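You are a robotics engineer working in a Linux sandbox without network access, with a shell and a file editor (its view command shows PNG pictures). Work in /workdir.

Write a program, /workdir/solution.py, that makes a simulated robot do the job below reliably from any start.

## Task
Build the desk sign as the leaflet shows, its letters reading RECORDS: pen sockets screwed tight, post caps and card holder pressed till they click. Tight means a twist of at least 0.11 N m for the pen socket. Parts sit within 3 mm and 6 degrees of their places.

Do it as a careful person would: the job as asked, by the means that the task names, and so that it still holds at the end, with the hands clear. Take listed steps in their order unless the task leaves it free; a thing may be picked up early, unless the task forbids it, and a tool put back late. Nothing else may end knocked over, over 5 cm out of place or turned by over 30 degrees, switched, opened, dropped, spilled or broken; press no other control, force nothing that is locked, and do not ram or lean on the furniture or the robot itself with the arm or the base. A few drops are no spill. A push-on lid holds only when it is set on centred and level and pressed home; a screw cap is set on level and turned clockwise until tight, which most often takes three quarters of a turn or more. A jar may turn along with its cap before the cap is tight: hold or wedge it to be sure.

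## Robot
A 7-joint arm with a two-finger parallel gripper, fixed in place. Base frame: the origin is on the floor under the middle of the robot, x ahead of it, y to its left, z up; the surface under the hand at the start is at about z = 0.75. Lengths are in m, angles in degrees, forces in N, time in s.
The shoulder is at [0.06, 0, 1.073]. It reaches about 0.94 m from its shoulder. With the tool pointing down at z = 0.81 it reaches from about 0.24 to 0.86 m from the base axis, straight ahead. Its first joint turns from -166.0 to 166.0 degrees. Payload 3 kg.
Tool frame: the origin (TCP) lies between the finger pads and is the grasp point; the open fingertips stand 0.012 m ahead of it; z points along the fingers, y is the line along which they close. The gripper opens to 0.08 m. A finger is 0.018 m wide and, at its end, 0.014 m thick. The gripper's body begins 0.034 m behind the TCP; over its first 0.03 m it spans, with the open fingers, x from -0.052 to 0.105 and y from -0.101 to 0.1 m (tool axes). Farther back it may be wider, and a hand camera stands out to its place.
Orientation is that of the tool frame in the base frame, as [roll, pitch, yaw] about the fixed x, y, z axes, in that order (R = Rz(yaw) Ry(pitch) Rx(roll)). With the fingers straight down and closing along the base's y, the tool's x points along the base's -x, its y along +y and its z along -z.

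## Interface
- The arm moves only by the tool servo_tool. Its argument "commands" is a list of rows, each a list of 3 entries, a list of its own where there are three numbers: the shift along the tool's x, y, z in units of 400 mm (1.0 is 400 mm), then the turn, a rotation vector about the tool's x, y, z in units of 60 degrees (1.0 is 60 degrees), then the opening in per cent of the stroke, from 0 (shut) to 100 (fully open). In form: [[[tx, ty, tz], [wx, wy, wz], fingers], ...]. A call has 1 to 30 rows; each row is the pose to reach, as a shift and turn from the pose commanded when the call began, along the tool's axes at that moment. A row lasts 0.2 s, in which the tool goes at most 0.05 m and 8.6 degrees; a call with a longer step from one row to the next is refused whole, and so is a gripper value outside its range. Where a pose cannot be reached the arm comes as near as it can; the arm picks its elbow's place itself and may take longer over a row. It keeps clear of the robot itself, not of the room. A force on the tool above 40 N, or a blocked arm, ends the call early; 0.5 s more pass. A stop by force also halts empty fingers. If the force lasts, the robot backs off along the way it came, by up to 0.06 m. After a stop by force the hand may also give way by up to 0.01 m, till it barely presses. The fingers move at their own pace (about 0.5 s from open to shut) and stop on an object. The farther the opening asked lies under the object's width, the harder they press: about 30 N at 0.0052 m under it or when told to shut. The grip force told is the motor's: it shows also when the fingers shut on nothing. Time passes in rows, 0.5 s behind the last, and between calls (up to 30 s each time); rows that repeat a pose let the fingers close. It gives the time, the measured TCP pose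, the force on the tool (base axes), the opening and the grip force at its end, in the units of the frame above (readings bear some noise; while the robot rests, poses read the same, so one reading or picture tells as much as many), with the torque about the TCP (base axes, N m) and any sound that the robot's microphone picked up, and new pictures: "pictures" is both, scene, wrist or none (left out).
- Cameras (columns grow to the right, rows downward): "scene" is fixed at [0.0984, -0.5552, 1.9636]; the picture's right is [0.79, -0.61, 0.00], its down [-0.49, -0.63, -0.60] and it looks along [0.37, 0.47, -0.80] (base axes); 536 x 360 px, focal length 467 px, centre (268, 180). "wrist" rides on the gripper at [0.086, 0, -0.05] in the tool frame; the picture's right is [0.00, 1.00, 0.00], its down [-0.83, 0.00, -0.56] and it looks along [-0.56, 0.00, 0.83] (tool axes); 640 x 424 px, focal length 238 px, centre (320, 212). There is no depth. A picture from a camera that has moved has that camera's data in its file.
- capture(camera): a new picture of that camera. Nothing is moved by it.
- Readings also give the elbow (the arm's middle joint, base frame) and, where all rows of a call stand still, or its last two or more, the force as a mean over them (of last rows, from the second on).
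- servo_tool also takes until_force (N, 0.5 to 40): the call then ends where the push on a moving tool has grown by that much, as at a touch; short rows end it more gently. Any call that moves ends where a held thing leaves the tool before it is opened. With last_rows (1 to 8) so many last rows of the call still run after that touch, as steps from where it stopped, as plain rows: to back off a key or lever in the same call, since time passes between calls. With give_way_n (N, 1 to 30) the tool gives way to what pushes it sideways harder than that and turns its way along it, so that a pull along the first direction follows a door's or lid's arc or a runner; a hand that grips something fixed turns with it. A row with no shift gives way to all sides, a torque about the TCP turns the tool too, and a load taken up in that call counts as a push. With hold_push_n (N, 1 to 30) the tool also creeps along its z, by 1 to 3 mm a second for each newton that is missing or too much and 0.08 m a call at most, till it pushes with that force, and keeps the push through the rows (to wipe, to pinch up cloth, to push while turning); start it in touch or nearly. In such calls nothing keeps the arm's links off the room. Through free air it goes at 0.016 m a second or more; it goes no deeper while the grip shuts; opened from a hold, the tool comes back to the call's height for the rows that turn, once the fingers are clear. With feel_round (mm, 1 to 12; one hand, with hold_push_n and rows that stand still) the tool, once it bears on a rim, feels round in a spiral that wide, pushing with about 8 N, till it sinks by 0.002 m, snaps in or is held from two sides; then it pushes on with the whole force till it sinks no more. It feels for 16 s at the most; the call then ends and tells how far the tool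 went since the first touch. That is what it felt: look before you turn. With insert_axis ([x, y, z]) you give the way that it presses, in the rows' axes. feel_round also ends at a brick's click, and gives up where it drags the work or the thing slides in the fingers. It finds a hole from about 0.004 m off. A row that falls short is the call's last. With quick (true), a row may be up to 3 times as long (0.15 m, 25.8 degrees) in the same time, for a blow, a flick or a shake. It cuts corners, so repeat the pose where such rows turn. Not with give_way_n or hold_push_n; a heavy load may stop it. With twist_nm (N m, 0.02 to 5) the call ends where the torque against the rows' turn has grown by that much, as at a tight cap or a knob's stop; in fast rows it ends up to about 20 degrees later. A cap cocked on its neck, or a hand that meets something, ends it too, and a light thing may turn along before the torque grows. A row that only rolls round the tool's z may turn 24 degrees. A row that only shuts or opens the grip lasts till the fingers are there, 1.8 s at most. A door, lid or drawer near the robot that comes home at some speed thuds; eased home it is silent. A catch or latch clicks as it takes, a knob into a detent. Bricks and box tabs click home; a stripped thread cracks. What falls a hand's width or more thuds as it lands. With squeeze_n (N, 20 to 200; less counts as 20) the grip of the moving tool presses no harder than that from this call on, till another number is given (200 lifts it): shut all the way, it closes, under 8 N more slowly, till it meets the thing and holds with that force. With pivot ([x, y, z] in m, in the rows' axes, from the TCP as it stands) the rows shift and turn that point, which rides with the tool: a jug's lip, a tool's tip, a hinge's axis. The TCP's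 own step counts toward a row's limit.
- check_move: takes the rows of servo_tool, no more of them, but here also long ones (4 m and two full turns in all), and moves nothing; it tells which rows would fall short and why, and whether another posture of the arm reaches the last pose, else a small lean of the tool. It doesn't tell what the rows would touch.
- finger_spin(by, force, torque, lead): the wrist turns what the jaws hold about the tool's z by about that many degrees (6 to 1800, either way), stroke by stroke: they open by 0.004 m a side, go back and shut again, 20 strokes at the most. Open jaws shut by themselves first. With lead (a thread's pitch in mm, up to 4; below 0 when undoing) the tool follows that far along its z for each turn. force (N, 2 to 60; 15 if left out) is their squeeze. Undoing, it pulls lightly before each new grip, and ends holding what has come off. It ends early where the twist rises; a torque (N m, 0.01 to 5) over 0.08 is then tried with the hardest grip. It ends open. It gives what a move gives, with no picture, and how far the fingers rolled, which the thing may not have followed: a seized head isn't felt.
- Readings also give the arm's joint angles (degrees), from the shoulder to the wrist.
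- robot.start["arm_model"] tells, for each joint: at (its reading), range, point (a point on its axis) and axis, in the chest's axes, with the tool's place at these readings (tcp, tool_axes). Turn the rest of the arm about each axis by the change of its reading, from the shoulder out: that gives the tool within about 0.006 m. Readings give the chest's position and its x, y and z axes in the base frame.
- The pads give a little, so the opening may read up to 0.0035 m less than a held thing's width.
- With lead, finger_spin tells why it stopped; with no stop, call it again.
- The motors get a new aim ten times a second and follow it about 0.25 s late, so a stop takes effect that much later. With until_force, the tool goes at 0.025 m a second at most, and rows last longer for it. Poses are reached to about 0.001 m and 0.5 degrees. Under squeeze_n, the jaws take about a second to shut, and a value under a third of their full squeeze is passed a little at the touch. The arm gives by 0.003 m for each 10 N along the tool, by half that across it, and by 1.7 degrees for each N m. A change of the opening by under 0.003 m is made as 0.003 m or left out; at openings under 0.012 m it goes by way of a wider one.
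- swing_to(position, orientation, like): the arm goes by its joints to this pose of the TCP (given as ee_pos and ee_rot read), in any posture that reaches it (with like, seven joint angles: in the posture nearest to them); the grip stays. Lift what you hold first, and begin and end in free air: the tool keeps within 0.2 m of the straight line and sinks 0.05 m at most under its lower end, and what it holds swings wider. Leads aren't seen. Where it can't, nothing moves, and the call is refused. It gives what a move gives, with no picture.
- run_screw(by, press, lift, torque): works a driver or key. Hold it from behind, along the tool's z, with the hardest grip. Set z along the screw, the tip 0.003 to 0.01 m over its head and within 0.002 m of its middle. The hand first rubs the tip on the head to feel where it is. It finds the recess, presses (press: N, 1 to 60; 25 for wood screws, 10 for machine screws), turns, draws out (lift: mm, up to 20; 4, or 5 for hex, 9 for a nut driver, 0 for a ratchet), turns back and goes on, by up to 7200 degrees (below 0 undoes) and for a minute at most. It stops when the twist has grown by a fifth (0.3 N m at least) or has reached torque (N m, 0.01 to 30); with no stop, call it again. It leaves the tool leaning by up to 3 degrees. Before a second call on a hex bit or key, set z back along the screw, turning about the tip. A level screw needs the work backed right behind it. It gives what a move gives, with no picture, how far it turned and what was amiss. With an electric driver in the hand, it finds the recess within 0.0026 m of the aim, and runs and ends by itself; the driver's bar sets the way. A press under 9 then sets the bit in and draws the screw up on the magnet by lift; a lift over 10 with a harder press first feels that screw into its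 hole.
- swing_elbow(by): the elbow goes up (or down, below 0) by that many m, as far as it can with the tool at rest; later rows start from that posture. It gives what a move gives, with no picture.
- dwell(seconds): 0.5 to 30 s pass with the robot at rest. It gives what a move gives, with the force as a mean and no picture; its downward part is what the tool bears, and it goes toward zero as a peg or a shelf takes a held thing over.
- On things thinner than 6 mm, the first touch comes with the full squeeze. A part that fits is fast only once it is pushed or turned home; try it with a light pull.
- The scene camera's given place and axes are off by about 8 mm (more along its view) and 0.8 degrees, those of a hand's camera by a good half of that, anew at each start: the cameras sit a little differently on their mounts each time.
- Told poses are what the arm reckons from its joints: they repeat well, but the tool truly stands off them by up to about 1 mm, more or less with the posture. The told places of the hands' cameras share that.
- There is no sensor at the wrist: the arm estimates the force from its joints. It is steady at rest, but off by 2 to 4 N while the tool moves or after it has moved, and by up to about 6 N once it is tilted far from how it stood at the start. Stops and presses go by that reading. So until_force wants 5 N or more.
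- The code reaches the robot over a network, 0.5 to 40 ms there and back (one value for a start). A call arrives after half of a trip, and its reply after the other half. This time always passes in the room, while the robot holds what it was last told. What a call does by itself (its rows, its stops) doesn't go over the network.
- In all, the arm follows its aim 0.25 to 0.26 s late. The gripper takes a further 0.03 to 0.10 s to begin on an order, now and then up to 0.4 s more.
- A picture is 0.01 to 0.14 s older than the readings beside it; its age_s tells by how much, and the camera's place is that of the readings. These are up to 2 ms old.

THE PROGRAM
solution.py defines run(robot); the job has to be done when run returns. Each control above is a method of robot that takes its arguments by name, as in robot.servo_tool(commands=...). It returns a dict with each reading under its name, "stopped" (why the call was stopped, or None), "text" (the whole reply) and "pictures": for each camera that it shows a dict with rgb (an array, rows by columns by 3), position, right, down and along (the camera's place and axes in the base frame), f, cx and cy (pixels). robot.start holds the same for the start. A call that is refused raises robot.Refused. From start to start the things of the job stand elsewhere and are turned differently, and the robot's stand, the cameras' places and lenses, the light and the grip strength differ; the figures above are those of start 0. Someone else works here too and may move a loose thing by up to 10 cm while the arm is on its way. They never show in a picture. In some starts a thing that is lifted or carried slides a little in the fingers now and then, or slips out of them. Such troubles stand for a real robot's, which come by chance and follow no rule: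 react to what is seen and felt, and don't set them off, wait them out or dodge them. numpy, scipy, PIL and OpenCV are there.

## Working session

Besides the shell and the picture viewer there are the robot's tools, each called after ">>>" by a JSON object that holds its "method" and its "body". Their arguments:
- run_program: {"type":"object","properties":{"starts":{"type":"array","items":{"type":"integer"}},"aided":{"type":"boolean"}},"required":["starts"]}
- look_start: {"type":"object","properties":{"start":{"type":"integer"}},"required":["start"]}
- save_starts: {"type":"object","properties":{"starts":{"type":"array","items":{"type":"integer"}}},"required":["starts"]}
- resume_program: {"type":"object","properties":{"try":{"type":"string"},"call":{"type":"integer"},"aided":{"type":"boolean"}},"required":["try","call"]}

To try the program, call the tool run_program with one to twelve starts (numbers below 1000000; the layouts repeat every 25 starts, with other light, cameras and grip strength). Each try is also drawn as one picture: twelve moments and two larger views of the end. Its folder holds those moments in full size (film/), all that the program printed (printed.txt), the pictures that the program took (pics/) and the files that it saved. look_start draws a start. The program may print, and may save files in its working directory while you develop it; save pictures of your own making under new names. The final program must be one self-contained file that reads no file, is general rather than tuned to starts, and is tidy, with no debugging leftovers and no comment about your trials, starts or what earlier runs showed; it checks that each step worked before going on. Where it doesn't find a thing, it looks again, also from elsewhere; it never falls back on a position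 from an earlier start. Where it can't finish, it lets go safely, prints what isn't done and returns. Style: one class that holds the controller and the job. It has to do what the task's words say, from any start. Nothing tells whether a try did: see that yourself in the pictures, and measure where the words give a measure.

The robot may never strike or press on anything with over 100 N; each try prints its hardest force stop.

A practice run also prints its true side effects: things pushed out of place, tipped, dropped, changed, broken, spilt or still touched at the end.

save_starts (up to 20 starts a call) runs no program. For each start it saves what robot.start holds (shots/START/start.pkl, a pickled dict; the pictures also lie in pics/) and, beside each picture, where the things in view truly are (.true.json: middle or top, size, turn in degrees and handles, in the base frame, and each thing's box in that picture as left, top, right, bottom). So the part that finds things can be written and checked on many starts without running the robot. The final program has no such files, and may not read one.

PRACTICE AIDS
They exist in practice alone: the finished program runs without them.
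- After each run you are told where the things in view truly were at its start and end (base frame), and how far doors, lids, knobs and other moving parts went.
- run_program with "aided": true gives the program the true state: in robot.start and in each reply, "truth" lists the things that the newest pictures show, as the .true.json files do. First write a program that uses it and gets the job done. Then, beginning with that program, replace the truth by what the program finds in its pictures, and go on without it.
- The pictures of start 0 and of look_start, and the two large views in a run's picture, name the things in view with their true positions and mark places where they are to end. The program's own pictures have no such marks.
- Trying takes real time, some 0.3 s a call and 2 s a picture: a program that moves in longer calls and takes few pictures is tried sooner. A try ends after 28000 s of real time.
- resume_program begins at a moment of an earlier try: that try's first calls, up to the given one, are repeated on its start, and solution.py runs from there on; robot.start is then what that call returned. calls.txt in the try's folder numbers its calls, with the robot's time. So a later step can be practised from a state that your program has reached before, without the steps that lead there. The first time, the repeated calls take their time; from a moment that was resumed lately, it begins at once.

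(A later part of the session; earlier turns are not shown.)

```bash
cd /workdir; cat src/h_motion.py src/i_look.py
```

```text
# ---------------------------------------------------------------- the controller and the job

TOUR = [((0, -170), (0, -230)), ((-230, -130), (-200, -230)), ((-380, -90), (-400, -200)), ((-380, 80), (-410, 0)),
        ((-380, 170), (-390, 180)), ((-280, 170), (-280, 170)), ((-260, 50), (-230, -10)), ((260, 50), (230, -10)),
        ((280, 190), (270, 180)), ((380, 190), (380, 190)), ((380, 60), (410, 0)), ((380, -90), (400, -190)),
        ((230, -110), (200, -200))]     # seen from the plinth (mm): where the camera looks, and from where


class Trouble(Exception):
    """A step did not go as it should."""


class SignBuilder:
    def __init__(self, robot):
        self.robot = robot
        self.arm = arm_model(robot.start)
        self.opening = WIDE                 # what the fingers were last told
        self.mount = np.eye(4)              # the camera's true pose, from its told one
        self.site = None                    # where the plinth stood at first
        self.plinth, self.trays = None, []
        self.drawn = {}                     # the trays that were drawn forward, with where they stood
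        self.fixtures = []                  # plinth, trays and leaflet
        self.things = []                    # the parts, as far as they are found
        self.held = None
        self.seated = {}                    # by seat, the parts that are home
        self.tried = []                     # the seats that a part was brought to
        self.fastened = set()               # the seats where a part was screwed tight or clicked
        self.lost = []                      # the parts that weren't where they seemed to be
        self.last = None                    # the part that was handled last
        self.clicked = False
        self.gains = np.ones(3)             # what makes the camera's colours true
        self.note(robot.start)

    # ------------------------------------------------------------ moving

    def note(self, reply):
        self.reply, self.gap = reply, reply['finger_gap']
        self.joints = np.array(reply['joint angles'])
        self.clicked |= any(sound in str(reply.get('heard')) for sound in ('click', 'snap'))
        self.tool = pose(reply['ee_pos'], Rotation.from_euler('xyz', reply['ee_rot'], degrees=True).as_matrix())
        if self.held:
            self.held.T = self.tool @ self.held.in_hand

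    def send(self, poses, **options):
        """One call that takes the hand through the poses; gives why it stopped early, if so."""
        steps = inverse(self.tool) @ np.array(poses)
        turns = Rotation.from_matrix(steps[:, :3, :3]).as_rotvec(degrees=True)
        rows = [[(step[:3, 3] / 0.4).tolist(), (angle / 60).tolist(), float(100 * self.opening / WIDE)]
                for step, angle in zip(steps, turns)]
        self.note(self.robot.servo_tool(commands=rows, **options))
        if self.held and self.gap < max(self.held.width - 4.5 * MM, 1 * MM):
            thing, self.held = self.held, None
            self.forget(thing)
            raise Trouble(f'the {thing.kind.name} slipped out')
        return self.reply['stopped']

    def settle(self, goal, within, tries=2):
        """Takes up what the hand is off its goal."""
        for _ in range(tries):
            if norm((goal - self.tool)[:3, 3]) > within or norm(turn_between(self.tool, goal)) > within / (2 * MM):
                self.send([*waypoints(self.tool, goal), goal])

    def follow_path(self, path):
        for k in range(0, len(path), 22):
            some = path[k:k + 22]
            if self.send([*some, some[-1]]):
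                raise Trouble(f"the arm was {self.reply['stopped']}")
            if norm((some[-1] - self.tool)[:3, 3]) > 15 * MM:
                raise Trouble('the arm fell short')

    def creep(self, goal, force=7, stride=1.5 * MM, **options):
        """Goes slowly to the goal; tells whether it met something on the way."""
        path = waypoints(self.tool, goal, stride=stride, swing=1.0)
        return any(self.send(path[k:k + 30], until_force=force, **options) for k in range(0, len(path), 30))

    def ease_off(self):
        """Takes back the push with which the hand bears down."""
        if self.reply['ft_force'][2] > 4:
            self.send([shifted(self.tool, 0.45 * MM * self.reply['ft_force'][2] * UP)] * 2)

    def rise(self, by, stride=0.02):
        self.ease_off()
        self.follow_path(waypoints(self.tool, shifted(self.tool, by * UP), stride=stride))

    def blockers(self, *left_out):
        """The boxes of everything that stands on the desk or is in the hand."""
        things = [thing for thing in self.fixtures + self.things if thing not in left_out]
        return np.vstack([moved_boxes(self.site, SURROUNDINGS[1:]), boxes_of(*things)])

    def world(self, *left_out):
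        """The boxes that the hand has to keep clear of; a lost part may still be where it was."""
        ghosts = [thing for kind in filter(self.missing, PARTS)
                  for thing in [thing for thing in self.lost if thing.kind is kind][-self.missing(kind):]]
        return np.vstack([moved_boxes(self.site, SURROUNDINGS[:1]), self.blockers(self.held, *left_out), boxes_of(*ghosts)])

    def haze(self, less=0):
        """The layer over the desk in which parts that aren't found may stand."""
        height = max([70] + [kind.size[2] / MM + 30 for kind in filter(self.missing, PARTS)])
        return block(3000, 3000, 0, height - less, self.site)

    def route(self, goal):
        """The lowest way up, across and down to the goal that is clear and within the joints' range."""
        world, movers = self.world(), [HAND_BODY, finger_boxes(max(self.gap, self.opening))]
        if self.held:
            movers.append(moved_boxes(self.held.in_hand, self.held.kind.boxes))
        movers = np.vstack(movers)
        if norm((goal - self.tool)[:2, 3]) > 0.12:
            world = np.vstack([world, self.haze()])
        lowest = max(goal[2, 3], self.tool[2, 3])
        for height in lowest + np.array([0, 1, 2, 3, 4, 5, 6, 8, 10, 13, 16, 20]) * 0.015:
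            a, b = (shifted(T, (height - T[2, 3]) * UP) for T in (self.tool, goal))
            upright = [hand(T[:3, 3], yaw_and_lean(T)[0]) for T in (a, b)]
            for long_way, stops in itertools.product((False, True), ([a, b], [a, *upright, b])):
                across = np.vstack([waypoints(p, q, long_way and 2 * k + 2 == len(stops), 0.015)
                                    for k, (p, q) in enumerate(zip(stops, stops[1:]))])
                if clearance(moved_boxes(across, movers), world, 8 * MM).min() < 8 * MM:
                    continue
                legs = [waypoints(p, q, long_way and 2 * k == len(stops))
                        for k, (p, q) in enumerate(zip([self.tool, *stops], [*stops, goal]))
                        if not np.allclose(p, q, atol=1e-4)]
                path = np.vstack(legs or [goal[None]])
                trail, miss = follow(self.arm, [self.joints], path[:, None])
                room = joint_room(self.arm, np.vstack([self.joints, trail[:, 0]]))
                if (miss < 0.003 and room.min() >= min(2, room[0] - 0.5)
                        and arm_clearance(self.arm, trail[:, 0], self.world()).min() > 0):
                    return path
        return None

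    def raise_elbow(self):
        """Brings the elbow back up where it has drifted aside."""
        upright = postures(self.arm, [self.tool])[0]
        sunk = forward(self.arm, upright)[2][0, 3, 2] - forward(self.arm, self.joints[None])[2][0, 3, 2]
        if sunk > 0.015:
            self.note(self.robot.swing_elbow(by=float(sunk)))

    def travel(self, goal, within=2 * MM):
        path = self.route(goal)
        if path is None:
            home = self.site @ hand((0, -0.2, 0.25), 90)
            detour = self.route(home)
            if detour is not None:
                self.follow_path(detour)
            self.raise_elbow()
            path = self.route(goal)
        if path is None:
            raise Trouble('the arm has no clear way there')
        top = len(path) - 1 - path[::-1, 2, 3].round(4).argmax()
        far = norm((goal - self.tool)[:2, 3]) > 0.05 or norm(turn_between(self.tool, goal)) > 20
        if far:
            self.follow_path(path[:top + 1])
            self.raise_elbow()
            path = waypoints(self.tool, goal) if top + 1 < len(path) else []
        self.follow_path(path)
        self.settle(goal, within)

    def strains(self, tools, opening, world, others, *room):
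        """What each pose of the hand costs: in the world and for the joints, then by each of the others."""
        costs = np.zeros((1 + len(others), len(tools)))
        costs[0], opening = tightness(tools, opening, world, *room), np.broadcast_to(opening, len(tools))
        free = np.flatnonzero(np.isfinite(costs[0]))
        if len(free):
            rough = (tools[free, :3] * [20, 20, 20, 100]).round().reshape(len(free), -1)
            _, some, like = np.unique(rough + 0.0, axis=0, return_index=True, return_inverse=True)
            q, spare = postures(self.arm, tools[free[some]])
            above = follow(self.arm, q, [shifted(tools[free[some]], 0.05 * k * UP) for k in (1, 2)])[0][-1]
            spare = np.minimum(spare, joint_room(self.arm, above))
            costs[0, free] += np.where(spare > 4, 2 * np.maximum(1 - spare / 20, 0) ** 2, np.inf)[like.ravel()]
            for cost, boxes in zip(costs, [world, *others]):
                cost[free] += np.where(arm_clearance(self.arm, q, boxes) > 8 * MM, 0, np.inf)[like.ravel()]
            for cost, boxes in zip(costs[1:], others):
                cost[free] += tightness(tools[free], opening[free], boxes, *room)
        return costs

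    def strain(self, tools, opening, world, *room):
        return self.strains(tools, opening, world, [], *room)[0]

    # ------------------------------------------------------------ looking

    def snap(self):
        view = make_view(self.robot.capture(camera='wrist')['pictures']['wrist'], self.tool, self.gap)
        view.T, view.gains = view.told @ self.mount, self.gains
        return view

    def look_at(self, point, eye, yaw=None, tilt=-15):
        """A picture of the point from the eye, or from as near to it as the hand gets."""
        inward = unit((self.arm.points[0] - eye) * [1, 1, 0])
        moves = np.array([back * inward + up * UP for back in (0, 0.03, 0.06, 0.1, 0.15)
                          for up in (0, 0.025, 0.05, 0.08, 0.12)])
        now = yaw_and_lean(self.tool)[0] if yaw is None else yaw
        angles = np.array(list(itertools.product(range(-180, 180, 15), range(-30, 31, 15))))
        tools = np.tile([hand((0, 0, 0), now + a, b) for a, b in angles], (len(moves), 1, 1, 1))
        tools[..., :3, 3] = eye + moves[:, None] - (tools @ CAMERA)[..., :3, 3]
        sight = unit(np.einsum('mi,maij->maj', point - eye - moves, (tools @ CAMERA)[..., :3, :3]))
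        cost = (norm(moves)[:, None] / 0.03 + (norm(sight - unit(np.array([0, -0.15, 1]))) / 0.4) ** 4
                + np.abs(angles[:, 0]) / (120 if yaw is None else 30) + np.abs(angles[:, 1] - tilt) / 30)
        world = self.world()
        cost += 5 * np.array([hidden(eye + move, point[None], world, -2 * MM) for move in moves])
        order = np.argsort(cost.ravel())[:1500]
        tools, cost = tools.reshape(-1, 4, 4)[order], cost.ravel()[order]
        world = np.vstack([world, self.haze(40)])
        best = (np.inf, None)
        for k in range(0, len(cost), 50):
            if cost[k] < best[0]:
                total = cost[k:k + 50] + self.strain(tools[k:k + 50], WIDE, world, 20 * MM, 10 * MM)
                best = min(best, (total.min(), k + total.argmin()), key=lambda pair: pair[0])
        if best[1] is None:
            raise Trouble('the hand cannot get a look there')
        if not self.held:
            self.opening = WIDE
        self.travel(tools[best[1]], 6 * MM)
        return self.snap()

    def look_near(self, frame, point, eye, **how):
        """As look_at, with the places in mm in some frame."""
        return self.look_at(place(frame, np.array(point) * MM), place(frame, np.array(eye) * MM), **how)

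    def find_plinth(self):
        """Finds the plinth, and with it the camera's true place on the hand."""
        picture = self.robot.start['pictures']['scene']
        for eye in ((0, -100, 270), (0, -160, 330), (0, -60, 240)):
            self.site = site = plinth_site(picture)
            self.fixtures = [make_thing(LEAFLET, site @ at(-10, 120))]
            front = heading(site[:3, 1])
            views = [self.look_near(site, (0, 0, 20), eye, yaw=front, tilt=0)]
            turns = [site @ turn('z', angle) for angle in range(-10, 11)]
            T = best_start(PLINTH, turns, views, NO_BOXES, grid(70, 2), 200)[0]
            T, match = fit(PLINTH, T, views, NO_BOXES, FREE[:3] + FLAT[3:])
            self.site = shifted(T, (DESK - T[2, 3]) * UP)
            if match > 0.5:
                break
            picture = self.robot.capture(camera='scene')['pictures']['scene']
        else:
            raise Trouble('the plinth is not to be seen')
        self.fixtures = [make_thing(LEAFLET, self.site @ at(-10, 140))]
        for eye, yaw, tilt in (((0, -150, 170), 0, 15), ((-90, -50, 200), -70, 0), ((0, -30, 230), 0, -30),
                               ((90, -50, 200), 70, 0), ((20, 20, 220), 150, -15)):
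            views.append(self.look_near(self.site, (0, -25, 20), eye, yaw=front + yaw, tilt=tilt))
        self.site, self.mount = fit_mount(PLINTH, self.site, views, self.mount, (12, 10, 8, 6, 4, 3, 2, 2, 2))
        self.plinth = make_thing(PLINTH, self.site)
        self.fixtures.append(self.plinth)

    def tour(self, stops, height):
        """Pictures of the desk from the stops that the hand can get to."""
        views = []
        for point, eye in stops:
            try:
                views.append(self.look_near(self.site, (*point, 0), (*eye, height)))
            except Trouble:
                continue
        return views

    def survey(self):
        """Finds the trays, the leaflet and the parts."""
        views, found = self.tour(TOUR, 270), []
        for kind, T in ((LETTER_TRAY, at(-325, 15)), (FITTINGS_TRAY, at(325, 15)), (LEAFLET, at(-10, 152))):
            turns = [self.site @ T @ turn('z', angle) for angle in np.arange(-15, 15.1, 1.5)]
            T = best_start(kind, turns, views, NO_BOXES, grid(36, 3), 60)[0]
            found.append(make_thing(kind, *fit(kind, T, views, NO_BOXES, FLAT, (5, 4, 3, 2, 2))))
        self.trays, self.fixtures = found[:2], found + [self.plinth]
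        wood = np.vstack([place(tray.T, grid(100, 20, (TRAY_TOP,))) for tray in self.trays])
        colours = [sample(view.rgb, project(view, wood)[None])[0][in_sight(view, wood, NO_BOXES)] for view in views]
        self.gains[:] = WOOD / np.median(np.vstack(colours), 0)
        self.search(views, PARTS)

    def missing(self, kind):
        return kind.count - sum(thing.kind is kind for thing in self.things)

    def adopt(self, guesses, least, views):
        """Takes the best of the guesses for true, as far as such parts are missing."""
        for thing in sorted(guesses, key=lambda guess: -guess.score):
            doubts = sum(other.kind is thing.kind and overlap(thing, other) for other in self.lost) - 1
            if (thing.score > least + 0.15 * max(doubts, 0) and self.missing(thing.kind)
                    and not any(overlap(thing, other) for other in self.things)):
                blockers = self.blockers()
                self.things.append(thing)
                for view in views:
                    read(thing, view, blockers)

    def level(self, points, grow=0.0):
        """The height of the desk, tray or plinth at the points."""
        z = np.full(points.shape[:-1], self.site[2, 3])
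        for top in self.fixtures:
            if top.kind is not LEAFLET:
                half = top.kind.boxes[0, 3, :3]
                over = (np.abs(place(inverse(top.T), points)[..., :2]) < half[:2] + grow).all(-1)
                z = np.where(over, np.maximum(z, top.T[2, 3] + 2 * half[2]), z)
        return z

    def at_rest(self, thing):
        """Whether a thing could lie so: not sunk into what bears it, and not in the air."""
        boxes = boxes_of(thing)[None]
        return (middle(thing)[2] > self.level(middle(thing)) + 1 * MM and clearance(boxes, self.world(), 5 * MM)[0] < 5 * MM
                and clearance(boxes, moved_boxes(self.site, SURROUNDINGS[1:]), 0)[0] > -8 * MM)

    def search(self, views, kinds):
        """Finds the parts of these kinds that are missing and that the views show."""
        blockers = self.blockers()
        berths = [(kind, self.trays[tray].T @ T) for tray, kind, T in BERTHS]
        berths += [(seat.kind, self.plinth.T @ seat.T) for seat in self.tried if seat not in self.seated]
        self.adopt([refined(kind, T, best_views(views, kind, T, blockers, 5), blockers)
                    for kind, T in berths if kind in kinds and self.missing(kind)], 0.3, views)
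        x, y = np.meshgrid(np.arange(-600, 560, 4), np.arange(-400, 360, 4))
        points = place(self.site, np.dstack([x, y, 0 * x]) * MM)
        points[..., 2] = self.level(points) + 7 * MM
        blockers, guesses = self.blockers(), []
        for kind in filter(self.missing, kinds):
            for spot in colour_spots(kind, points, views, blockers)[0][:self.missing(kind) + 4]:
                levels = sorted({float(self.level(spot, grow)) for grow in (-0.015, 0, 0.015)})
                guesses += filter(self.at_rest, guess_at(kind, spot, levels, views, blockers))
        self.adopt(guesses, 0.45, views)
        for kind in filter(self.missing, kinds):
            free = [g for g in guesses if g.kind is kind and not any(overlap(g, o) for o in self.things)]
            for guess in sorted(free, key=lambda g: -g.score)[:2]:
                self.adopt(filter(self.at_rest, guess_leaning(kind, middle(guess), views, self.blockers())), 0.45, views)

    def look_round(self, point, radius, height, count):
        """Pictures of a point from several sides."""
        x, y, _ = place(inverse(self.site), point) / MM
        turns = np.radians(-90 + 360 * np.arange(count) / count)
        return self.tour([((x, y), (x + radius * np.cos(a), y + radius * np.sin(a))) for a in turns], height)

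    def seek(self, kind):
        """Looks for missing parts: where one was last, then all over the desk."""
        places = [middle(thing) for thing in self.lost if thing.kind is kind]
        for wide in (False, True) if places else (True,):
            if self.missing(kind):
                views = self.tour(TOUR[::-1], 230) if wide else self.look_round(places[-1], 80, 220, 3)
                for top in (self.plinth, *self.trays):
                    self.follow_up(top, views)
                self.review(views)
                self.search(views, PARTS)

    def forget(self, thing):
        self.things.remove(thing)
        self.lost.append(thing)
        self.seated = {seat: other for seat, other in self.seated.items() if other is not thing}

    def review(self, views):
        """Forgets the things that the views should show well and don't."""
        fast = [self.seated.get(seat) for seat in self.fastened]
        for thing in [thing for thing in self.things if thing is not self.held and thing not in fast]:
            kind, blockers = thing.kind, self.blockers(thing)
            some = [view for view in best_views(views, kind, thing.T, blockers, 3) if norm(view.T[:3, 3] - middle(thing)) < 0.35
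                    and edges_in_view(kind, thing.T, view, blockers).share > 0.6]
            if len(some) > 1 and fit(kind, thing.T, some, blockers, (1, 1, 1, 2, 2, 2), (3, 2, 2))[1] < 0.25:
                self.forget(thing)

    def load(self, top):
        """The parts that stand on the plinth or on a tray."""
        return [thing for thing in self.things if thing is not self.held
                and (np.abs(place(inverse(top.T), middle(thing))[:2]) < top.kind.boxes[0, 3, :2]).all()]

    def follow_up(self, top, views, far=True):
        """Fits the plinth or a tray to new pictures, and moves all that stands on it along."""
        load = self.load(top)
        fixed = {thing: seat.T for seat, thing in self.seated.items()} if top is self.plinth else {
            thing: inverse(top.T) @ thing.T for thing in load}
        edges = np.vstack([top.kind.edges[:0]] + [moved_edges(T, thing.kind.edges) for thing, T in fixed.items()])
        shape = make_shape([top.kind.edges, edges[edges[:, 2] > 2 * top.kind.boxes[0, 3, 2]]],
                           [block(1, 1, 0, 1), top.kind.boxes[1:], *(moved_boxes(T, thing.kind.boxes) for thing, T in fixed.items())], True)
        blockers = self.blockers(top, *fixed)
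        shown = sorted(((edges_in_view(shape, top.T, view, blockers).X, view) for view in views), key=lambda pair: -len(pair[0]))
        views = [view for points, view in shown[:6] if len(points) > (150 if far else 40)]
        if not views:
            return 0.0
        T, match = fit(shape, top.T, views, blockers, FLAT, (5, 4, 3, 2, 2))
        for enough, shifts, angles in ((0.8, grid(9, 1), np.arange(-3, 4)), (0.4 * far, grid(105, 3), np.arange(-15, 16, 1.5))):
            if match < enough:
                turns = [spun(top.T, shown[0][0].mean(0), UP, angle) for angle in angles]
                start = best_start(shape, turns, views[:2], blockers, shifts, 150)[0]
                other, better = fit(shape, start, views, blockers, FLAT, (5, 4, 3, 2, 2))
                if better > 1.1 * match:
                    T, match = other, better
        if match > 0.3:
            for thing in load:
                thing.T = T @ inverse(top.T) @ thing.T
            top.T = T
        return match

    def check_plinth(self):
        """Looks at the whole plinth, which may have moved."""
        front = heading(self.plinth.T[:3, 1])
        views = [self.look_near(self.plinth.T, (0, -20, 20), (0, -110, 250), yaw=front, tilt=0)]
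        if self.follow_up(self.plinth, views) < 0.35:
            raise Trouble('the plinth is not where it was')

    def refit(self, thing, view, reach=12):
        """Fits a thing that is at rest to one more picture; tells whether it may be there."""
        kind, blockers, turning = thing.kind, self.blockers(thing), (thing.kind.wobble, thing.kind.wobble, 5)
        if edges_in_view(kind, thing.T, view, blockers).share < 0.25:
            return True
        T, thing.score = sighted(kind, thing.T, view, blockers, (1.5, 1.5, 0.6), turning)
        if thing.score < 0.8:
            angles = np.linspace(-reach, reach, 7) * 0.04 / norm(kind.size) if abs(thing.T[2, 2]) < 0.97 or not kind.round else [0]
            turns = [spun(thing.T, middle(thing), UP, angle) for angle in angles]
            start = best_start(kind, turns, [view], blockers, grid(reach, 0.75), 120)[0]
            other, match = sighted(kind, start, view, blockers, (3, 3, 0.6), turning)
            if match > 1.2 * thing.score + 0.05:
                T, thing.score = other, match
        if thing.score > 0.33:
            thing.T = shifted(T, (thing.T[2, 3] - T[2, 3]) * UP)
            read(thing, view, blockers)
        return thing.score > 0.33

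    def make_sure_of(self, thing, view, reach=12):
        if not self.refit(thing, view, reach):
            self.forget(thing)
            raise Trouble(f'the {thing.kind.name} is not where it was')

    def inspect(self, thing, sure):
        """Looks at a thing's telling faces, one after the other, till sure() holds."""
        normals = [thing.T[:3, 2], -thing.T[:3, 2]] + [thing.T[:3, 1], -thing.T[:3, 1]] * bool(thing.kind.prints)
        sights = [unit(normal + 0.9 * UP) for normal in normals if normal[2] > -0.5]
        for sight in sorted(sights, key=lambda sight: norm(middle(thing) + 0.15 * sight - self.tool[:3, 3])):
            if sure():
                break
            try:
                view = self.look_at(middle(thing), middle(thing) + 0.15 * sight)
            except Trouble:
                continue
            self.make_sure_of(thing, view)
```

```bash
cd /workdir; cat src/d_vision.py src/f_find.py src/g_read.py
```

```text
# ---------------------------------------------------------------- pictures

# How far a fit may go from where it starts: shifts (mm) and turns (degrees), by x, y and z.
FREE, FLAT = (5, 5, 5, 10, 10, 10), (5, 5, 0.01, 0.01, 0.01, 10)


def make_view(picture, tool=None, gap=0.0):
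    """A picture, as brightness and two hues, with its camera's told pose."""
    axes = np.array([picture['right'], picture['down'], picture['along']]).T
    told = pose(picture['position'], Rotation.from_matrix(axes).as_matrix())
    rgb = cv2.GaussianBlur(picture['rgb'].astype(np.float32), (0, 0), 0.7)
    hues = -np.diff(np.log(rgb + 20), axis=2)
    fingers = NO_BOXES if tool is None else moved_boxes(tool, finger_boxes(gap))
    return Record(rgb=picture['rgb'], image=np.dstack([1.7 * rgb.mean(2), 90 * hues]), told=told, T=told, tool=tool,
                  f=picture['f'], centre=np.array([picture['cx'], picture['cy']]) - 0.5, fingers=fingers,
                  gains=np.ones(3), maps={})


def project(view, points):
    """Pixels of the points; those behind the camera land far outside the picture."""
    c = (points - view.T[:3, 3]) @ view.T[:3, :3]
    return np.where(c[..., 2:] > 0.01, c[..., :2] / np.maximum(c[..., 2:], 0.01) * view.f + view.centre, -999)


def in_frame(view, pixels, border=3):
    h, w = view.image.shape[:2]
    return ((pixels > border) & (pixels < np.array([w, h]) - 1 - border)).all(-1)


def sample(image, pixels):
    """The image at a two-dimensional array of pixels."""
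    return cv2.remap(image, pixels.astype(np.float32), None, cv2.INTER_LINEAR)


def in_sight(view, points, blockers):
    eye = view.T[:3, 3]
    return (in_frame(view, project(view, points)) & ~hidden(eye, points, view.fingers, 0.5 * MM)
            & ~hidden(eye, points, blockers, -0.5 * MM))


def edges_in_view(shape, T, view, blockers, most=None):
    """The shape's edge points that show, with their pixels and normals in the picture.

    Bright is the side of the normal on which an edge is brighter, where that is known, and
    inward the side on which the shape lies, where the edge is part of its outline.
    """
    rows = shape.edges
    sight = place(inverse(T), view.T[:3, 3]) - rows[:, :3]
    facing = ((rows[:, 6:9] * sight).sum(1) > 0).astype(int) + ((rows[:, 9:12] * sight).sum(1) > 0)
    keep = np.flatnonzero((facing >= rows[:, 12]) & (facing <= rows[:, 13]))
    if most and len(keep) > most:
        keep = keep[np.linspace(0, len(keep) - 1, most).astype(int)]
    X, whole = place(T, rows[keep, :3]), len(keep)
    shows = in_sight(view, X, blockers)
    if shape.hides_itself:
        shows &= ~hidden(view.T[:3, 3], X, moved_boxes(T, shape.boxes), -0.7 * MM)
    rows, facing, X = rows[keep[shows]], facing[keep[shows]], X[shows]
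    steps = np.array([0 * X, rows[:, 3:6], rows[:, 14:17], -rows[:, 6:9] - rows[:, 9:12]])
    pixels, along, bright, inward = project(view, X + MM * steps @ T[:3, :3].T)
    normal = unit(along - pixels)[:, ::-1] * [-1, 1]
    bright, inward = (np.sign(((side - pixels) * normal).sum(1)) for side in (bright, inward))
    return Record(X=X, pixels=pixels, normal=normal, bright=bright, inward=inward * (facing == 1),
                  share=len(X) / max(whole, 1))


def seek_edges(view, edges, reach):
    """For each point, how far along its normal the picture has an edge, and how clear it is."""
    steps = np.arange(-reach - 2, reach + 3)
    line = edges.pixels[:, None] + steps[:, None] * edges.normal[:, None]
    aside = edges.normal[:, None, ::-1] * [1, -1]
    before, on, after = (sample(view.image, line + k * aside) for k in (-1, 0, 1))
    profile = (before + on + after) / 3
    across, along = (profile[:, 2:] - profile[:, :-2]) / 2, (after - before)[:, 2:-2] / 2
    strength = norm(across) * (across[..., 0] * edges.bright[:, None] >= 0)
    left, mid, right = strength[:, :-2], strength[:, 1:-1], strength[:, 2:]
    square = np.maximum(mid ** 2 - 3 * norm(along) ** 2, 0)
    clear = square / (square + 4.0 ** 2) * (mid >= left) * (mid > right)
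    best = (clear * mid ** 0.25 * np.exp(-0.5 * (steps[2:-2] / reach) ** 2)).argmax(1)
    left, mid, right, clear = (a[np.arange(len(best)), best] for a in (left, mid, right, clear))
    offset = best - reach + np.clip(0.5 * (right - left) / np.maximum(2 * mid - left - right, 1e-6), -1, 1)
    return offset, clear


def edge_equations(shape, T, view, blockers, reach):
    """Misfits (pixels) of the shape's edges, how each grows as its point moves, and weights."""
    edges = edges_in_view(shape, T, view, blockers, 400)
    if not len(edges.X):
        return edges.X, edges.X, np.zeros(0), np.zeros(0)
    offset, clear = seek_edges(view, edges, reach)
    c = place(inverse(view.T), edges.X)
    rate = view.f / c[:, 2:] * np.c_[edges.normal, -(edges.normal * c[:, :2]).sum(1) / c[:, 2]]
    return edges.X, rate @ view.T[:3, :3].T, offset, clear / (1 + (offset / (0.35 * reach)) ** 2)


def fit(shape, T, views, blockers, leeway, reaches=(4, 3, 3, 2, 2, 2), axes=np.eye(3), barred=np.zeros(3)):
    """Moves the pose T, but not along barred, till the shape's edges lie on those of the pictures.

    Gives the pose, and the share of the edge points that found their edge.
    """
    hold = np.kron(np.eye(2), axes) / (np.array(leeway) * np.repeat([MM, np.radians(1)], 3))
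    hold = np.c_[hold, np.r_[0, 0, 0, 1e4 * shape.round * T[:3, 2]], np.r_[1e6 * barred, 0, 0, 0]]
    hold, gone, match = hold @ hold.T, np.zeros(6), 0.0
    for reach in reaches:
        centre = place(T, shape.centre)
        found = [edge_equations(shape, T, view, blockers, reach) for view in views]
        if sum(len(X) for X, _, _, _ in found) < 8:
            return T, 0.0
        X, rate, offset, weight = (np.concatenate(part) for part in zip(*found))
        J = np.c_[rate, np.cross(X - centre, rate)]
        twist = np.linalg.solve(J.T * weight @ J + hold, J.T @ (weight * offset) - hold @ gone)
        T, gone, match = nudged(T, twist, centre), gone + twist, np.mean(np.minimum(1.5 * weight, 1))
    return T, match


def sighted(shape, T, view, blockers, doubt, turning, axes=np.eye(3)):
    """The pose T as one picture corrects it, and the share of the edges that match.

    A picture tells well in which direction a thing is, but not how far. That is settled by how
    much T is in doubt along each of the axes (mm).
    """
    sight = (place(T, shape.centre) - view.T[:3, 3]) @ axes
    return fit(shape, T, [view], blockers, (4, 4, 4, *turning), (5, 4, 3, 2, 2), axes, axes @ unit(sight / np.square(doubt)))


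def fit_mount(shape, T, views, mount, reaches):
    """Fits the pose of a shape on the desk and the camera's true place on the hand together."""
    freedom = np.eye(12)[:, [0, 1, 5, 6, 7, 8, 9, 10, 11]]
    for reach in reaches:
        H, g = np.diag(np.tile(np.repeat([10 * MM, np.radians(1.0)], 3) ** -2.0, 2)), np.zeros(12)
        for view in views:
            view.T = view.told @ mount
            X, rate, offset, weight = edge_equations(shape, T, view, NO_BOXES, reach)
            own = rate @ view.T[:3, :3]
            J = np.c_[rate, np.cross(X - T[:3, 3], rate), -own, -np.cross(place(inverse(view.T), X), own)]
            H, g = H + J.T * weight @ J, g + J.T @ (weight * offset)
        twist = freedom @ np.linalg.solve(freedom.T @ H @ freedom, freedom.T @ g)
        T, mount = nudged(T, twist[:6], T[:3, 3]), mount @ nudged(np.eye(4), twist[6:], np.zeros(3))
    for view in views:
        view.T = view.told @ mount
    return T, mount


def ramp(x, low, high):
    return np.clip((x - low) / (high - low), 0, 1)


WOOD = np.array([170.0, 138.0, 94.0])   # the colours are scaled so that the trays have this one
PAINTS = {                              # of log(red / green), log(green / blue) and brightness
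    'brass': lambda a, b, y: ramp(b - 1.5 * a, 0.22, 0.42) * ramp(b, 0.35, 0.55) * ramp(a, -0.1, -0.02),
    'orange': lambda a, b, y: ramp(a, 0.52, 0.68) * ramp(b / np.maximum(a, 0.1), 0.4, 0.55),
    'red': lambda a, b, y: ramp(a - b, 0.2, 0.5) * ramp(b, -0.15, -0.03),
    'violet': lambda a, b, y: ramp(a - 2 * b, 0.15, 0.45) * ramp(a + 0.1 * b, 0.02, 0.12) * ramp(b, 0.12, 0),
    'blue': lambda a, b, y: ramp(b, -0.15, -0.35) * ramp(a, 0.25, 0.1),
    'teal': lambda a, b, y: ramp(a, -0.08, -0.22) * ramp(b, -0.3, -0.15),
    'mint': lambda a, b, y: ramp(b - a, 0.15, 0.25) * ramp(a, 0.02, -0.05) * ramp(b, 0.04, 0.12),
    'ivory': lambda a, b, y: ramp(a + b, 0.45, 0.3) * ramp(b, -0.06, 0.03) * ramp(a, -0.12, -0.05) * ramp(y, 55, 85),
    'grey': lambda a, b, y: ramp(a + b, 0.35, 0.18) * ramp(a + b, -0.45, -0.3) * ramp(y, 40, 65),
    'steel': lambda a, b, y: ramp(a + b, 0.45, 0.25) * ramp(a + b, -0.5, -0.3) * ramp(y, 50, 80)}


def paint(view, colour):
    """At each pixel, how like the colour it is, from 0 to 255."""
    if colour not in view.maps:
        rgb = cv2.GaussianBlur(view.rgb.astype(np.float32), (0, 0), 0.8) * view.gains.astype(np.float32)
        a, b = -np.diff(np.log(rgb + 8), axis=2).transpose(2, 0, 1)
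        like = (255 * PAINTS[colour](a, b, rgb.mean(2))).astype(np.uint8)
        view.maps[colour] = cv2.morphologyEx(like, cv2.MORPH_CLOSE, np.ones((5, 5), np.uint8))
    return view.maps[colour]


def edge_field(view):
    """At each pixel, how clear an edge is and its doubled angle, as a vector."""
    if 'edges' not in view.maps:
        gx, gy = (cv2.Sobel(view.image, -1, 1 - k, k, scale=1 / 8) for k in (0, 1))
        xx, yy, xy = (cv2.GaussianBlur((a * b).sum(-1), (0, 0), 0.8) for a, b in ((gx, gx), (gy, gy), (gx, gy)))
        field = np.dstack([xx - yy, 2 * xy]) / (xx + yy + 7.0 ** 2)[..., None]
        view.maps['edges'] = cv2.GaussianBlur(field, (0, 0), 0.8)
    return view.maps['edges']


def votes(shape, T, views, blockers, shifts, most=70):
    """For each shift of T, how well the shape's edges and its colour meet those of the pictures."""
    total, count = np.zeros(len(shifts)), 0.2 * most
    for view in views:
        edges = edges_in_view(shape, T, view, blockers, most)
        if len(edges.X):
            c = np.float32(place(inverse(view.T), edges.X)) + np.float32(shifts @ view.T[:3, :3])[:, None]
            pixels, (u, v) = c[..., :2] / c[..., 2:] * view.f + view.centre, edges.normal.T
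            total += sample(edge_field(view), pixels).reshape(len(shifts), -1) @ np.c_[u * u - v * v, 2 * u * v].ravel()
            count += len(edges.X)
            if hasattr(shape, 'colour'):
                like, step = paint(view, shape.colour), 2.5 * edges.normal
                total += (sample(like, pixels + step) / 255 - sample(like, pixels - step) / 255) @ edges.inward
    return total / count


def grid(half, step, heights=(0,)):
    """Shifts up to half (mm) either way, at some heights."""
    line = np.arange(-int(half / step), int(half / step) + 1) * step
    return np.array(list(itertools.product(line, line, heights))) * MM


def best_start(shape, poses, views, blockers, shifts, most=70):
    """The one of the poses, shifted, that the pictures vote for, and its vote."""
    tallies = np.array([votes(shape, T, views, blockers, shifts, most) for T in poses])
    k, j = np.unravel_index(tallies.argmax(), tallies.shape)
    return shifted(poses[k], shifts[j]), tallies[k, j]

# ---------------------------------------------------------------- finding the parts

SIDES = np.array([np.eye(4), *(turn(axis, a) for axis in 'xy' for a in (90, -90)), turn('x', 180)])


def make_thing(kind, T, score=1.0):
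    return Record(kind=kind, T=T, score=score, in_hand=None,
                  evidence=np.zeros((len(kind.ways), len(kind.labels))) if kind in PARTS else None)


def boxes_of(*things):
    return np.vstack([NO_BOXES] + [moved_boxes(thing.T, thing.kind.boxes) for thing in things])


def middle(thing):
    return place(thing.T, thing.kind.centre)


def shift_all(things, by):
    for thing in things:
        thing.T = shifted(thing.T, by)


def spun(T, centre, axis, angle):
    return nudged(T, np.r_[0, 0, 0, np.radians(angle) * np.asarray(axis)], centre)


def set_down(kind, T, point):
    """The pose with the axes of T that has the part's underside over the point."""
    T = pose(R=T[:3, :3])
    low = corners(moved_boxes(T, kind.boxes))[:, 2].min()
    return shifted(T, point - [*place(T, kind.centre)[:2], low])


def plinth_site(picture):
    """Roughly where the dark plinth lies between its two wooden trays, by the room's camera."""
    view, line = make_view(picture), np.arange(-1.1, 1.105, 0.01)
    X = np.stack(np.meshgrid(0.3 + line, line, [DESK + 0.015], indexing='ij'), -1)[:, :, 0]
    colours = sample(view.rgb, project(view, X)).astype(np.float32)
    warm = colours[..., 0] - colours[..., 2]
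    warm = ramp(warm / np.percentile(warm[colours.any(-1)], 97), 0.2, 0.5).astype(np.float32)
    near, sites = grid(500, 10).reshape(101, 101, 3), []
    for yaw in range(-180, 180, 3):
        u, v, _ = place(turn('z', -yaw), near / MM).transpose(2, 0, 1)
        kernel = 0
        for left, right, front, back, weight in ((-440, -210, -95, 130, 1), (205, 445, -95, 130, 1), (-155, 155, -80, 75, -1),
                                                 (-450, 450, -200, -120, -1), (-520, -460, -100, 130, -0.3)):
            area = (u > left) & (u < right) & (v > front) & (v < back)
            kernel = kernel + weight * area / area.sum()
        vote = cv2.filter2D(warm, -1, kernel, borderType=cv2.BORDER_CONSTANT) - 9 * (X @ turn('z', yaw)[:3, 1] < 0.2)
        sites.append((vote.max(), yaw, X.reshape(-1, 3)[vote.argmax()]))
    _, yaw, point = max(sites, key=lambda site: site[0])
    return pose([*point[:2], DESK]) @ turn('z', yaw)


def rests(kind):
    """For each side that a part can lie on, its turns that look different."""
    if 'rests' not in kind.cache:
        groups, seen, alike = [], np.zeros((0, 3, 3)), np.vstack(kind.ways[:, None] @ kind.twins)
        for side in SIDES:
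            group = []
            for T in spins(10) @ side:
                if not (np.einsum('ij,nij->n', T[:3, :3], seen) > 2.98).any():
                    group.append(T)
                    seen = np.vstack([seen, (T @ alike)[:, :3, :3]])
            groups += [group] * bool(group)
        kind.cache['rests'] = groups
    return kind.cache['rests']


def best_views(views, kind, T, blockers, count):
    """The nearest of the views that show most of a part."""
    centre = place(T, kind.centre)
    views = [view for view in views if in_frame(view, project(view, centre))]
    worth = [edges_in_view(kind, T, view, blockers, 40).share ** 2 / norm(view.T[:3, 3] - centre) for view in views]
    return [views[k] for k in np.argsort(worth)[::-1][:count] if worth[k] > 0.2 * max(worth)]


def likeness(kind, T, views, blockers):
    """How much the pictures look like the part at that pose, from 0 to 1."""
    match, fill, halo, shown = [], [], [], 0.0
    for view in views:
        edges = edges_in_view(kind, T, view, blockers, 200)
        if len(edges.X):
            offset, clear = seek_edges(view, edges, 2)
            like, rim = paint(view, kind.colour), edges.inward != 0
            inner = project(view, 0.65 * edges.X + 0.35 * place(T, kind.centre))
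            outer = edges.pixels - 4 * edges.inward[:, None] * edges.normal
            match.extend(np.minimum(1.5 * clear / (1 + (offset / 0.9) ** 2), 1))
            fill.extend(sample(like, inner[None])[0] / 255)
            halo.extend(sample(like, outer[None])[0][rim] / 255)
            shown += edges.share
    if len(halo) < 12:
        return 0.0
    return np.mean(match) * min(np.mean(fill) / kind.fill, 1) * (1 - 0.7 * np.mean(halo)) * min(shown / 0.8, 1)


def refined(kind, T, views, blockers):
    """The part fitted to the views: leaning as it does in T, unless it plainly doesn't."""
    level = fit(kind, T, views, blockers, FLAT, (3, 3, 2, 2))[0]
    free = fit(kind, level, views, blockers, FREE, (3, 3, 3, 2, 2))[0]
    level, free = (make_thing(kind, U, likeness(kind, U, views, blockers)) for U in (level, free))
    return free if free.score > 1.15 * level.score else level


def colour_spots(kind, points, views, blockers):
    """The points, laid out as a grid, at which the views agree on a patch of the part's colour."""
    total, weight = np.zeros(points.shape[:2]), np.zeros(points.shape[:2]) + 3
    for view in views:
        pixels = project(view, points)
        shows = in_frame(view, pixels) & (norm(points - view.T[:3, 3]) < 0.5)
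        if shows.any():
            shows[shows] = in_sight(view, points[shows], blockers)
            near = shows * norm(points - view.T[:3, 3]) ** -2.0
            total, weight = total + near * sample(paint(view, kind.colour), pixels) / 255, weight + near
    agreed = cv2.GaussianBlur(total / weight, (0, 0), 1.5) / kind.fill
    agreed -= cv2.GaussianBlur(agreed, (0, 0), 10)
    peaks = (agreed >= cv2.dilate(agreed, np.ones((7, 7)))) & (agreed > 0.15)
    return points[peaks][np.argsort(-agreed[peaks])], np.sort(agreed[peaks])[::-1]


def guess_at(kind, spot, levels, views, blockers):
    """The likeliest poses of a part that rests near the spot on one of the levels."""
    views = best_views(views, kind, set_down(kind, np.eye(4), np.r_[spot[:2], max(levels)]), blockers, 4)
    shifts = grid(min(max(kind.size) / MM / 2, 20), 2, (np.array(levels) - levels[0]) / MM)
    starts = [best_start(kind, [set_down(kind, T, np.r_[spot[:2], levels[0]]) for T in group], views, blockers, shifts)
              for group in rests(kind)]
    top = max(vote for _, vote in starts)
    return [refined(kind, T, views, blockers) for T, vote in starts if vote > max(0.8 * top, 0.15)]


def guess_leaning(kind, centre, views, blockers):
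    """The likeliest poses of a part that has its middle near the centre and may lean any way."""
    views = best_views(views, kind, pose(centre - kind.centre), blockers, 3)
    starts, shifts = [], grid(12, 3, range(-12, 13, 3))
    for group, lean in itertools.product(rests(kind), (20, 40)):
        turns = [way @ turn('x', lean) @ way.T @ T for T in group[::2] for way in spins(45)]
        poses = [shifted(T, centre - place(T, kind.centre)) for T in turns]
        starts.append(best_start(kind, poses, views, blockers, shifts, 40))
    starts.sort(key=lambda start: -start[1])
    return [refined(kind, fit(kind, T, views, blockers, FREE, (6, 5, 4, 4))[0], views, blockers) for T, _ in starts[:4]]


def overlap(a, b):
    """Whether two things would be in one another."""
    if norm(middle(a) - middle(b)) > (norm(a.kind.size) + norm(b.kind.size)) / 2:
        return False
    return clearance(boxes_of(a)[None], boxes_of(b), 0)[0] < -4 * MM

# ---------------------------------------------------------------- reading the parts
# A part's outline leaves open which way round it is. Its print and its holes tell that.

WORD = 'RECORDS'
DOT = 0.5       # mm between the points at which a printed face is looked up


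def inks(drawing, cell):
    """The patches of ink that a drawing shows side by side, its cells so many mm wide."""
    patches = zip(*(line.split() for line in drawing.strip().splitlines()))
    patches = [np.float32([['.:+#'.index(c) for c in row] for row in patch]) for patch in patches]
    return [cv2.resize(patch, None, fx=cell / DOT, fy=cell / DOT) for patch in patches]


LETTER.labels = 'RECODS'
LETTER.prints = [(at(0, -7.9, 26) @ turn('x', 90), inks("""
    .#####+:...... ..:++++++#+... ......:+++:... .....:++:..... .++++++::..... .....::+:.....
    .#######+..... ..:########... ....:#######:. ...:######:... :########+.... ....+#####:...
    .###::###:.... ..:##++++++... ...+####+###+. ..+###++###:.. :###++#####... ...+######+...
    .##+...##+.... ..:##:........ ..+##+....:++. ..##+....##+.. :##.....+##+.. ...##+..:++...
    .##+...##+.... ..+##......... .:##+......... .+#+......##:. :##......+##.. ...##:........
    .##+..:##+.... ..+##:........ .+#+.......... .##:......+#+. :##.......##:. ...###:.......
    .###+####..... ..+###++++:... .##+.......... .##.......:#+. :##.......+#+. ...:###+......
    .#######:..... ..:#######+... .##:.......... :##.......:#+. :##.......+#+. ....+####:....
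    .###+###+..... ..+###++++:... .##:.......... .##.......:#+. :##.......+#+. .....:####....
    .##+..###:.... ..+##:........ .##+.......... .##:......+#+. :##.......##:. .......+##+...
    .##+..:###.... ..:##......... .+##.......... .+#+......##:. :##......:##.. ........+##...
    .##+...:##+... ..:##:........ ..###......:+. .:##:....+##.. :##.....:##+.. ..:#....+##...
    .##+....+##:.. ..+##+::::+... ..:###+:::+##. ..+###++###:.. :##+:++####... ..:##:::##+...
    .##+.....###.. ..+########:.. ...:########+. ...+######:... :########+.... ..:#######:...
    .++:.....:++:. ..:########... ....:++###+:.. ....:+#++:.... :######+:..... ...:+####:....
    .............. .............. .............. .............. .............. ..............
    """, 1.6)), (at(0, 0, 44), inks("""
    ..:::+:... ...:::::.. ....:::... ...:++:... ..:::::... ...::::...
    .:######:. ..+#####:. ..:####+.. ..+####+.. .+#####+.. ..+####+..
    .:######+. ..+#####:. ..######+. .:######:. .+######:. .:######:.
    .:##:.+##. ..+##+::.. .:##+:###. .+##.:##+. .+##..##+. .:##::##+.
    .:##..:##. ..+##..... .:##..+##. .+#+..+#+. .+#+..##+. .+##..:+:.
    .:##..+##. ..+##..... .:##..+##. .+#+..+#+. .+#+..+#+. .:##:.....
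    .:##+:##+. ..+##:.... .:##..:+:. .+#+..+#+. .+#+..+#+. ..###:....
    .:######:. ..+####+.. .:##...... .+#+..+#+. .+#+..+#+. ..:###:...
    .:######.. ..+#####.. .:##...... .+#+..+#+. .+#+..+#+. ...:###:..
    .:##+:##+. ..+##++:.. .:##...... .+#+..+#+. .+#+..+#+. ....:###..
    .:##..+#+. ..+##..... .:##..:#+. .+#+..+#+. .+#+..+#+. .....:##+.
    .:##..+#+. ..+#+..... .:##..+##. .+#+..+#+. .+#+..+#+. .:#+..##+.
    .:##..+#+. ..+#+..... .:##..+##. .+##..##+. .+#+..+#+. .+##..+#+.
    .:##..+#+. ..+##:.... .:##+:###. .+##::##+. .+##..##+. .:##::##+.
    .:##:.+##. ..+#####:. ..######+. .:######:. .+######:. .:######:.
    .:##:.+##. ..+#####:. ..:#####.. ..:####:.. .+#####+.. ..+####+..
    ..++..:+:. ...++++:.. ....:+:... ....::.... .:++++:... ....:::...
    """, 0.75))]
PACK.prints = [(side @ at(0, -6, 40) @ turn('x', 90), inks("""
    ....................................
    .+#++:#.#...+#++:...++++.+:.:#:+#++.
    .+:..:#.#...++.....++..+:+:.:#..#...
    .+#++:#.#...+###:..++..+++:.:#..#...
    .#+:::#.#...++.....++..#:++.:+..#...
    .#:..:#.###++##++...+##+.:#+#:..#...
    ..........:...::.....:.....:........
    """, 2.0)) for side in spins(180)]

GROOVED = np.array([1.0, 0.0, 0.0])
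for kind, marks in (
        (SOCKET, [mouth(circle(17), 48), mouth(circle(5), 0, -UP)]),
        (CAP, [mouth(rectangle(19, 19), 0, -UP)]), (POT, [mouth(circle(30.2), 34)]),
        (POST, [mouth(rectangle(6, 6, 6), 88), edge_rows([9, -9, 16], [9, 9, 16], GROOVED, GROOVED, HOLLOW),
                np.vstack([edge_rows([9, y, 16], [9, y, 88], GROOVED, GROOVED, HOLLOW) for y in (-3, 3)])])):
    kind.tells = [make_shape([rows], [kind.boxes]) for rows in marks]


def sharpened(image, blur):
    return cv2.GaussianBlur(image, (0, 0), blur) - cv2.GaussianBlur(image, (0, 0), 2.0 / DOT)


def print_evidence(view, frame, patches, blockers):
    """For each patch of ink, how much a face in the picture speaks for it or against it."""
    sight = view.T[:3, 3] - frame[:3, 3]
    pixel, facing = norm(sight) / view.f / MM, unit(sight) @ frame[:3, 2]
    rows, columns = np.array(patches[0].shape) + 4
    x, y = np.meshgrid(np.arange(columns) - columns / 2 + 0.5, rows / 2 - 0.5 - np.arange(rows))
    X = place(frame, np.dstack([x, y, 0 * x]) * DOT * MM)
    if facing < 0.2 or in_sight(view, X[2::5, 2::5].reshape(-1, 3), blockers).mean() < 0.9:
        return np.zeros(len(patches))
    seen = sample(view.rgb, project(view, X)).mean(2).astype(np.float32)
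    seen = sharpened(-seen / (np.percentile(seen, 80) + 1), 0.5)
    blur = min(0.5 * pixel / np.sqrt(facing), 1.5) / DOT
    agreed = [cv2.matchTemplate(seen, sharpened(np.pad(patch, 2), blur)[2:-2, 2:-2], cv2.TM_CCOEFF_NORMED).max()
              for patch in patches]
    agreed = np.maximum(agreed, 0) ** 2 * seen.var() / (seen.var() + 0.015 ** 2)
    return min(facing / pixel ** 2, 1) * (-np.log(1.02 - agreed) - 0.4)


def hole_evidence(view, tells, T, blockers):
    """How much the picture speaks for the rims of a part's holes, or against them."""
    edges = edges_in_view(tells, T, view, blockers)
    if len(edges.X) < 8:
        return 0.0
    sight = view.T[:3, 3] - edges.X.mean(0)
    pixel, facing = norm(sight) / view.f / MM, unit(sight) @ T[:3, :3] @ tells.edges[0, 6:9]
    offset, clear = seek_edges(view, edges, 2)
    return 2 * edges.share * min(facing / pixel, 1) ** 2 * (np.mean(clear / (1 + (offset / 1.5) ** 2)) - 0.4)


def read(thing, view, blockers):
    """Adds what a picture says for each way round that a thing may be, and for each of its labels."""
    kind, more = thing.kind, np.zeros((len(thing.kind.ways), len(thing.kind.labels)))
    for row, T in zip(more, thing.T @ kind.ways):
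        for frame, patches in kind.prints:
            row += print_evidence(view, T @ frame, patches, blockers)
        for tells in kind.tells:
            row += hole_evidence(view, tells, T, blockers)
    thing.evidence = thing.evidence + more


def turn_right_way(thing, label=' '):
    """Gives a thing the pose that its evidence favours; tells how sure that is and whether it changed."""
    ways, column = thing.kind.ways, thing.evidence[:, thing.kind.labels.index(label)]
    best, lead = column.argmax(), np.diff(np.sort(np.r_[-9, column]))[-1]
    alike = np.einsum('aij,btij->abt', (ways[best] @ ways)[:, :3, :3], (ways[:, None] @ thing.kind.twins)[..., :3, :3])
    thing.T, thing.evidence = thing.T @ ways[best], thing.evidence[alike.max(2).argmax(1)]
    return lead, best != 0
```

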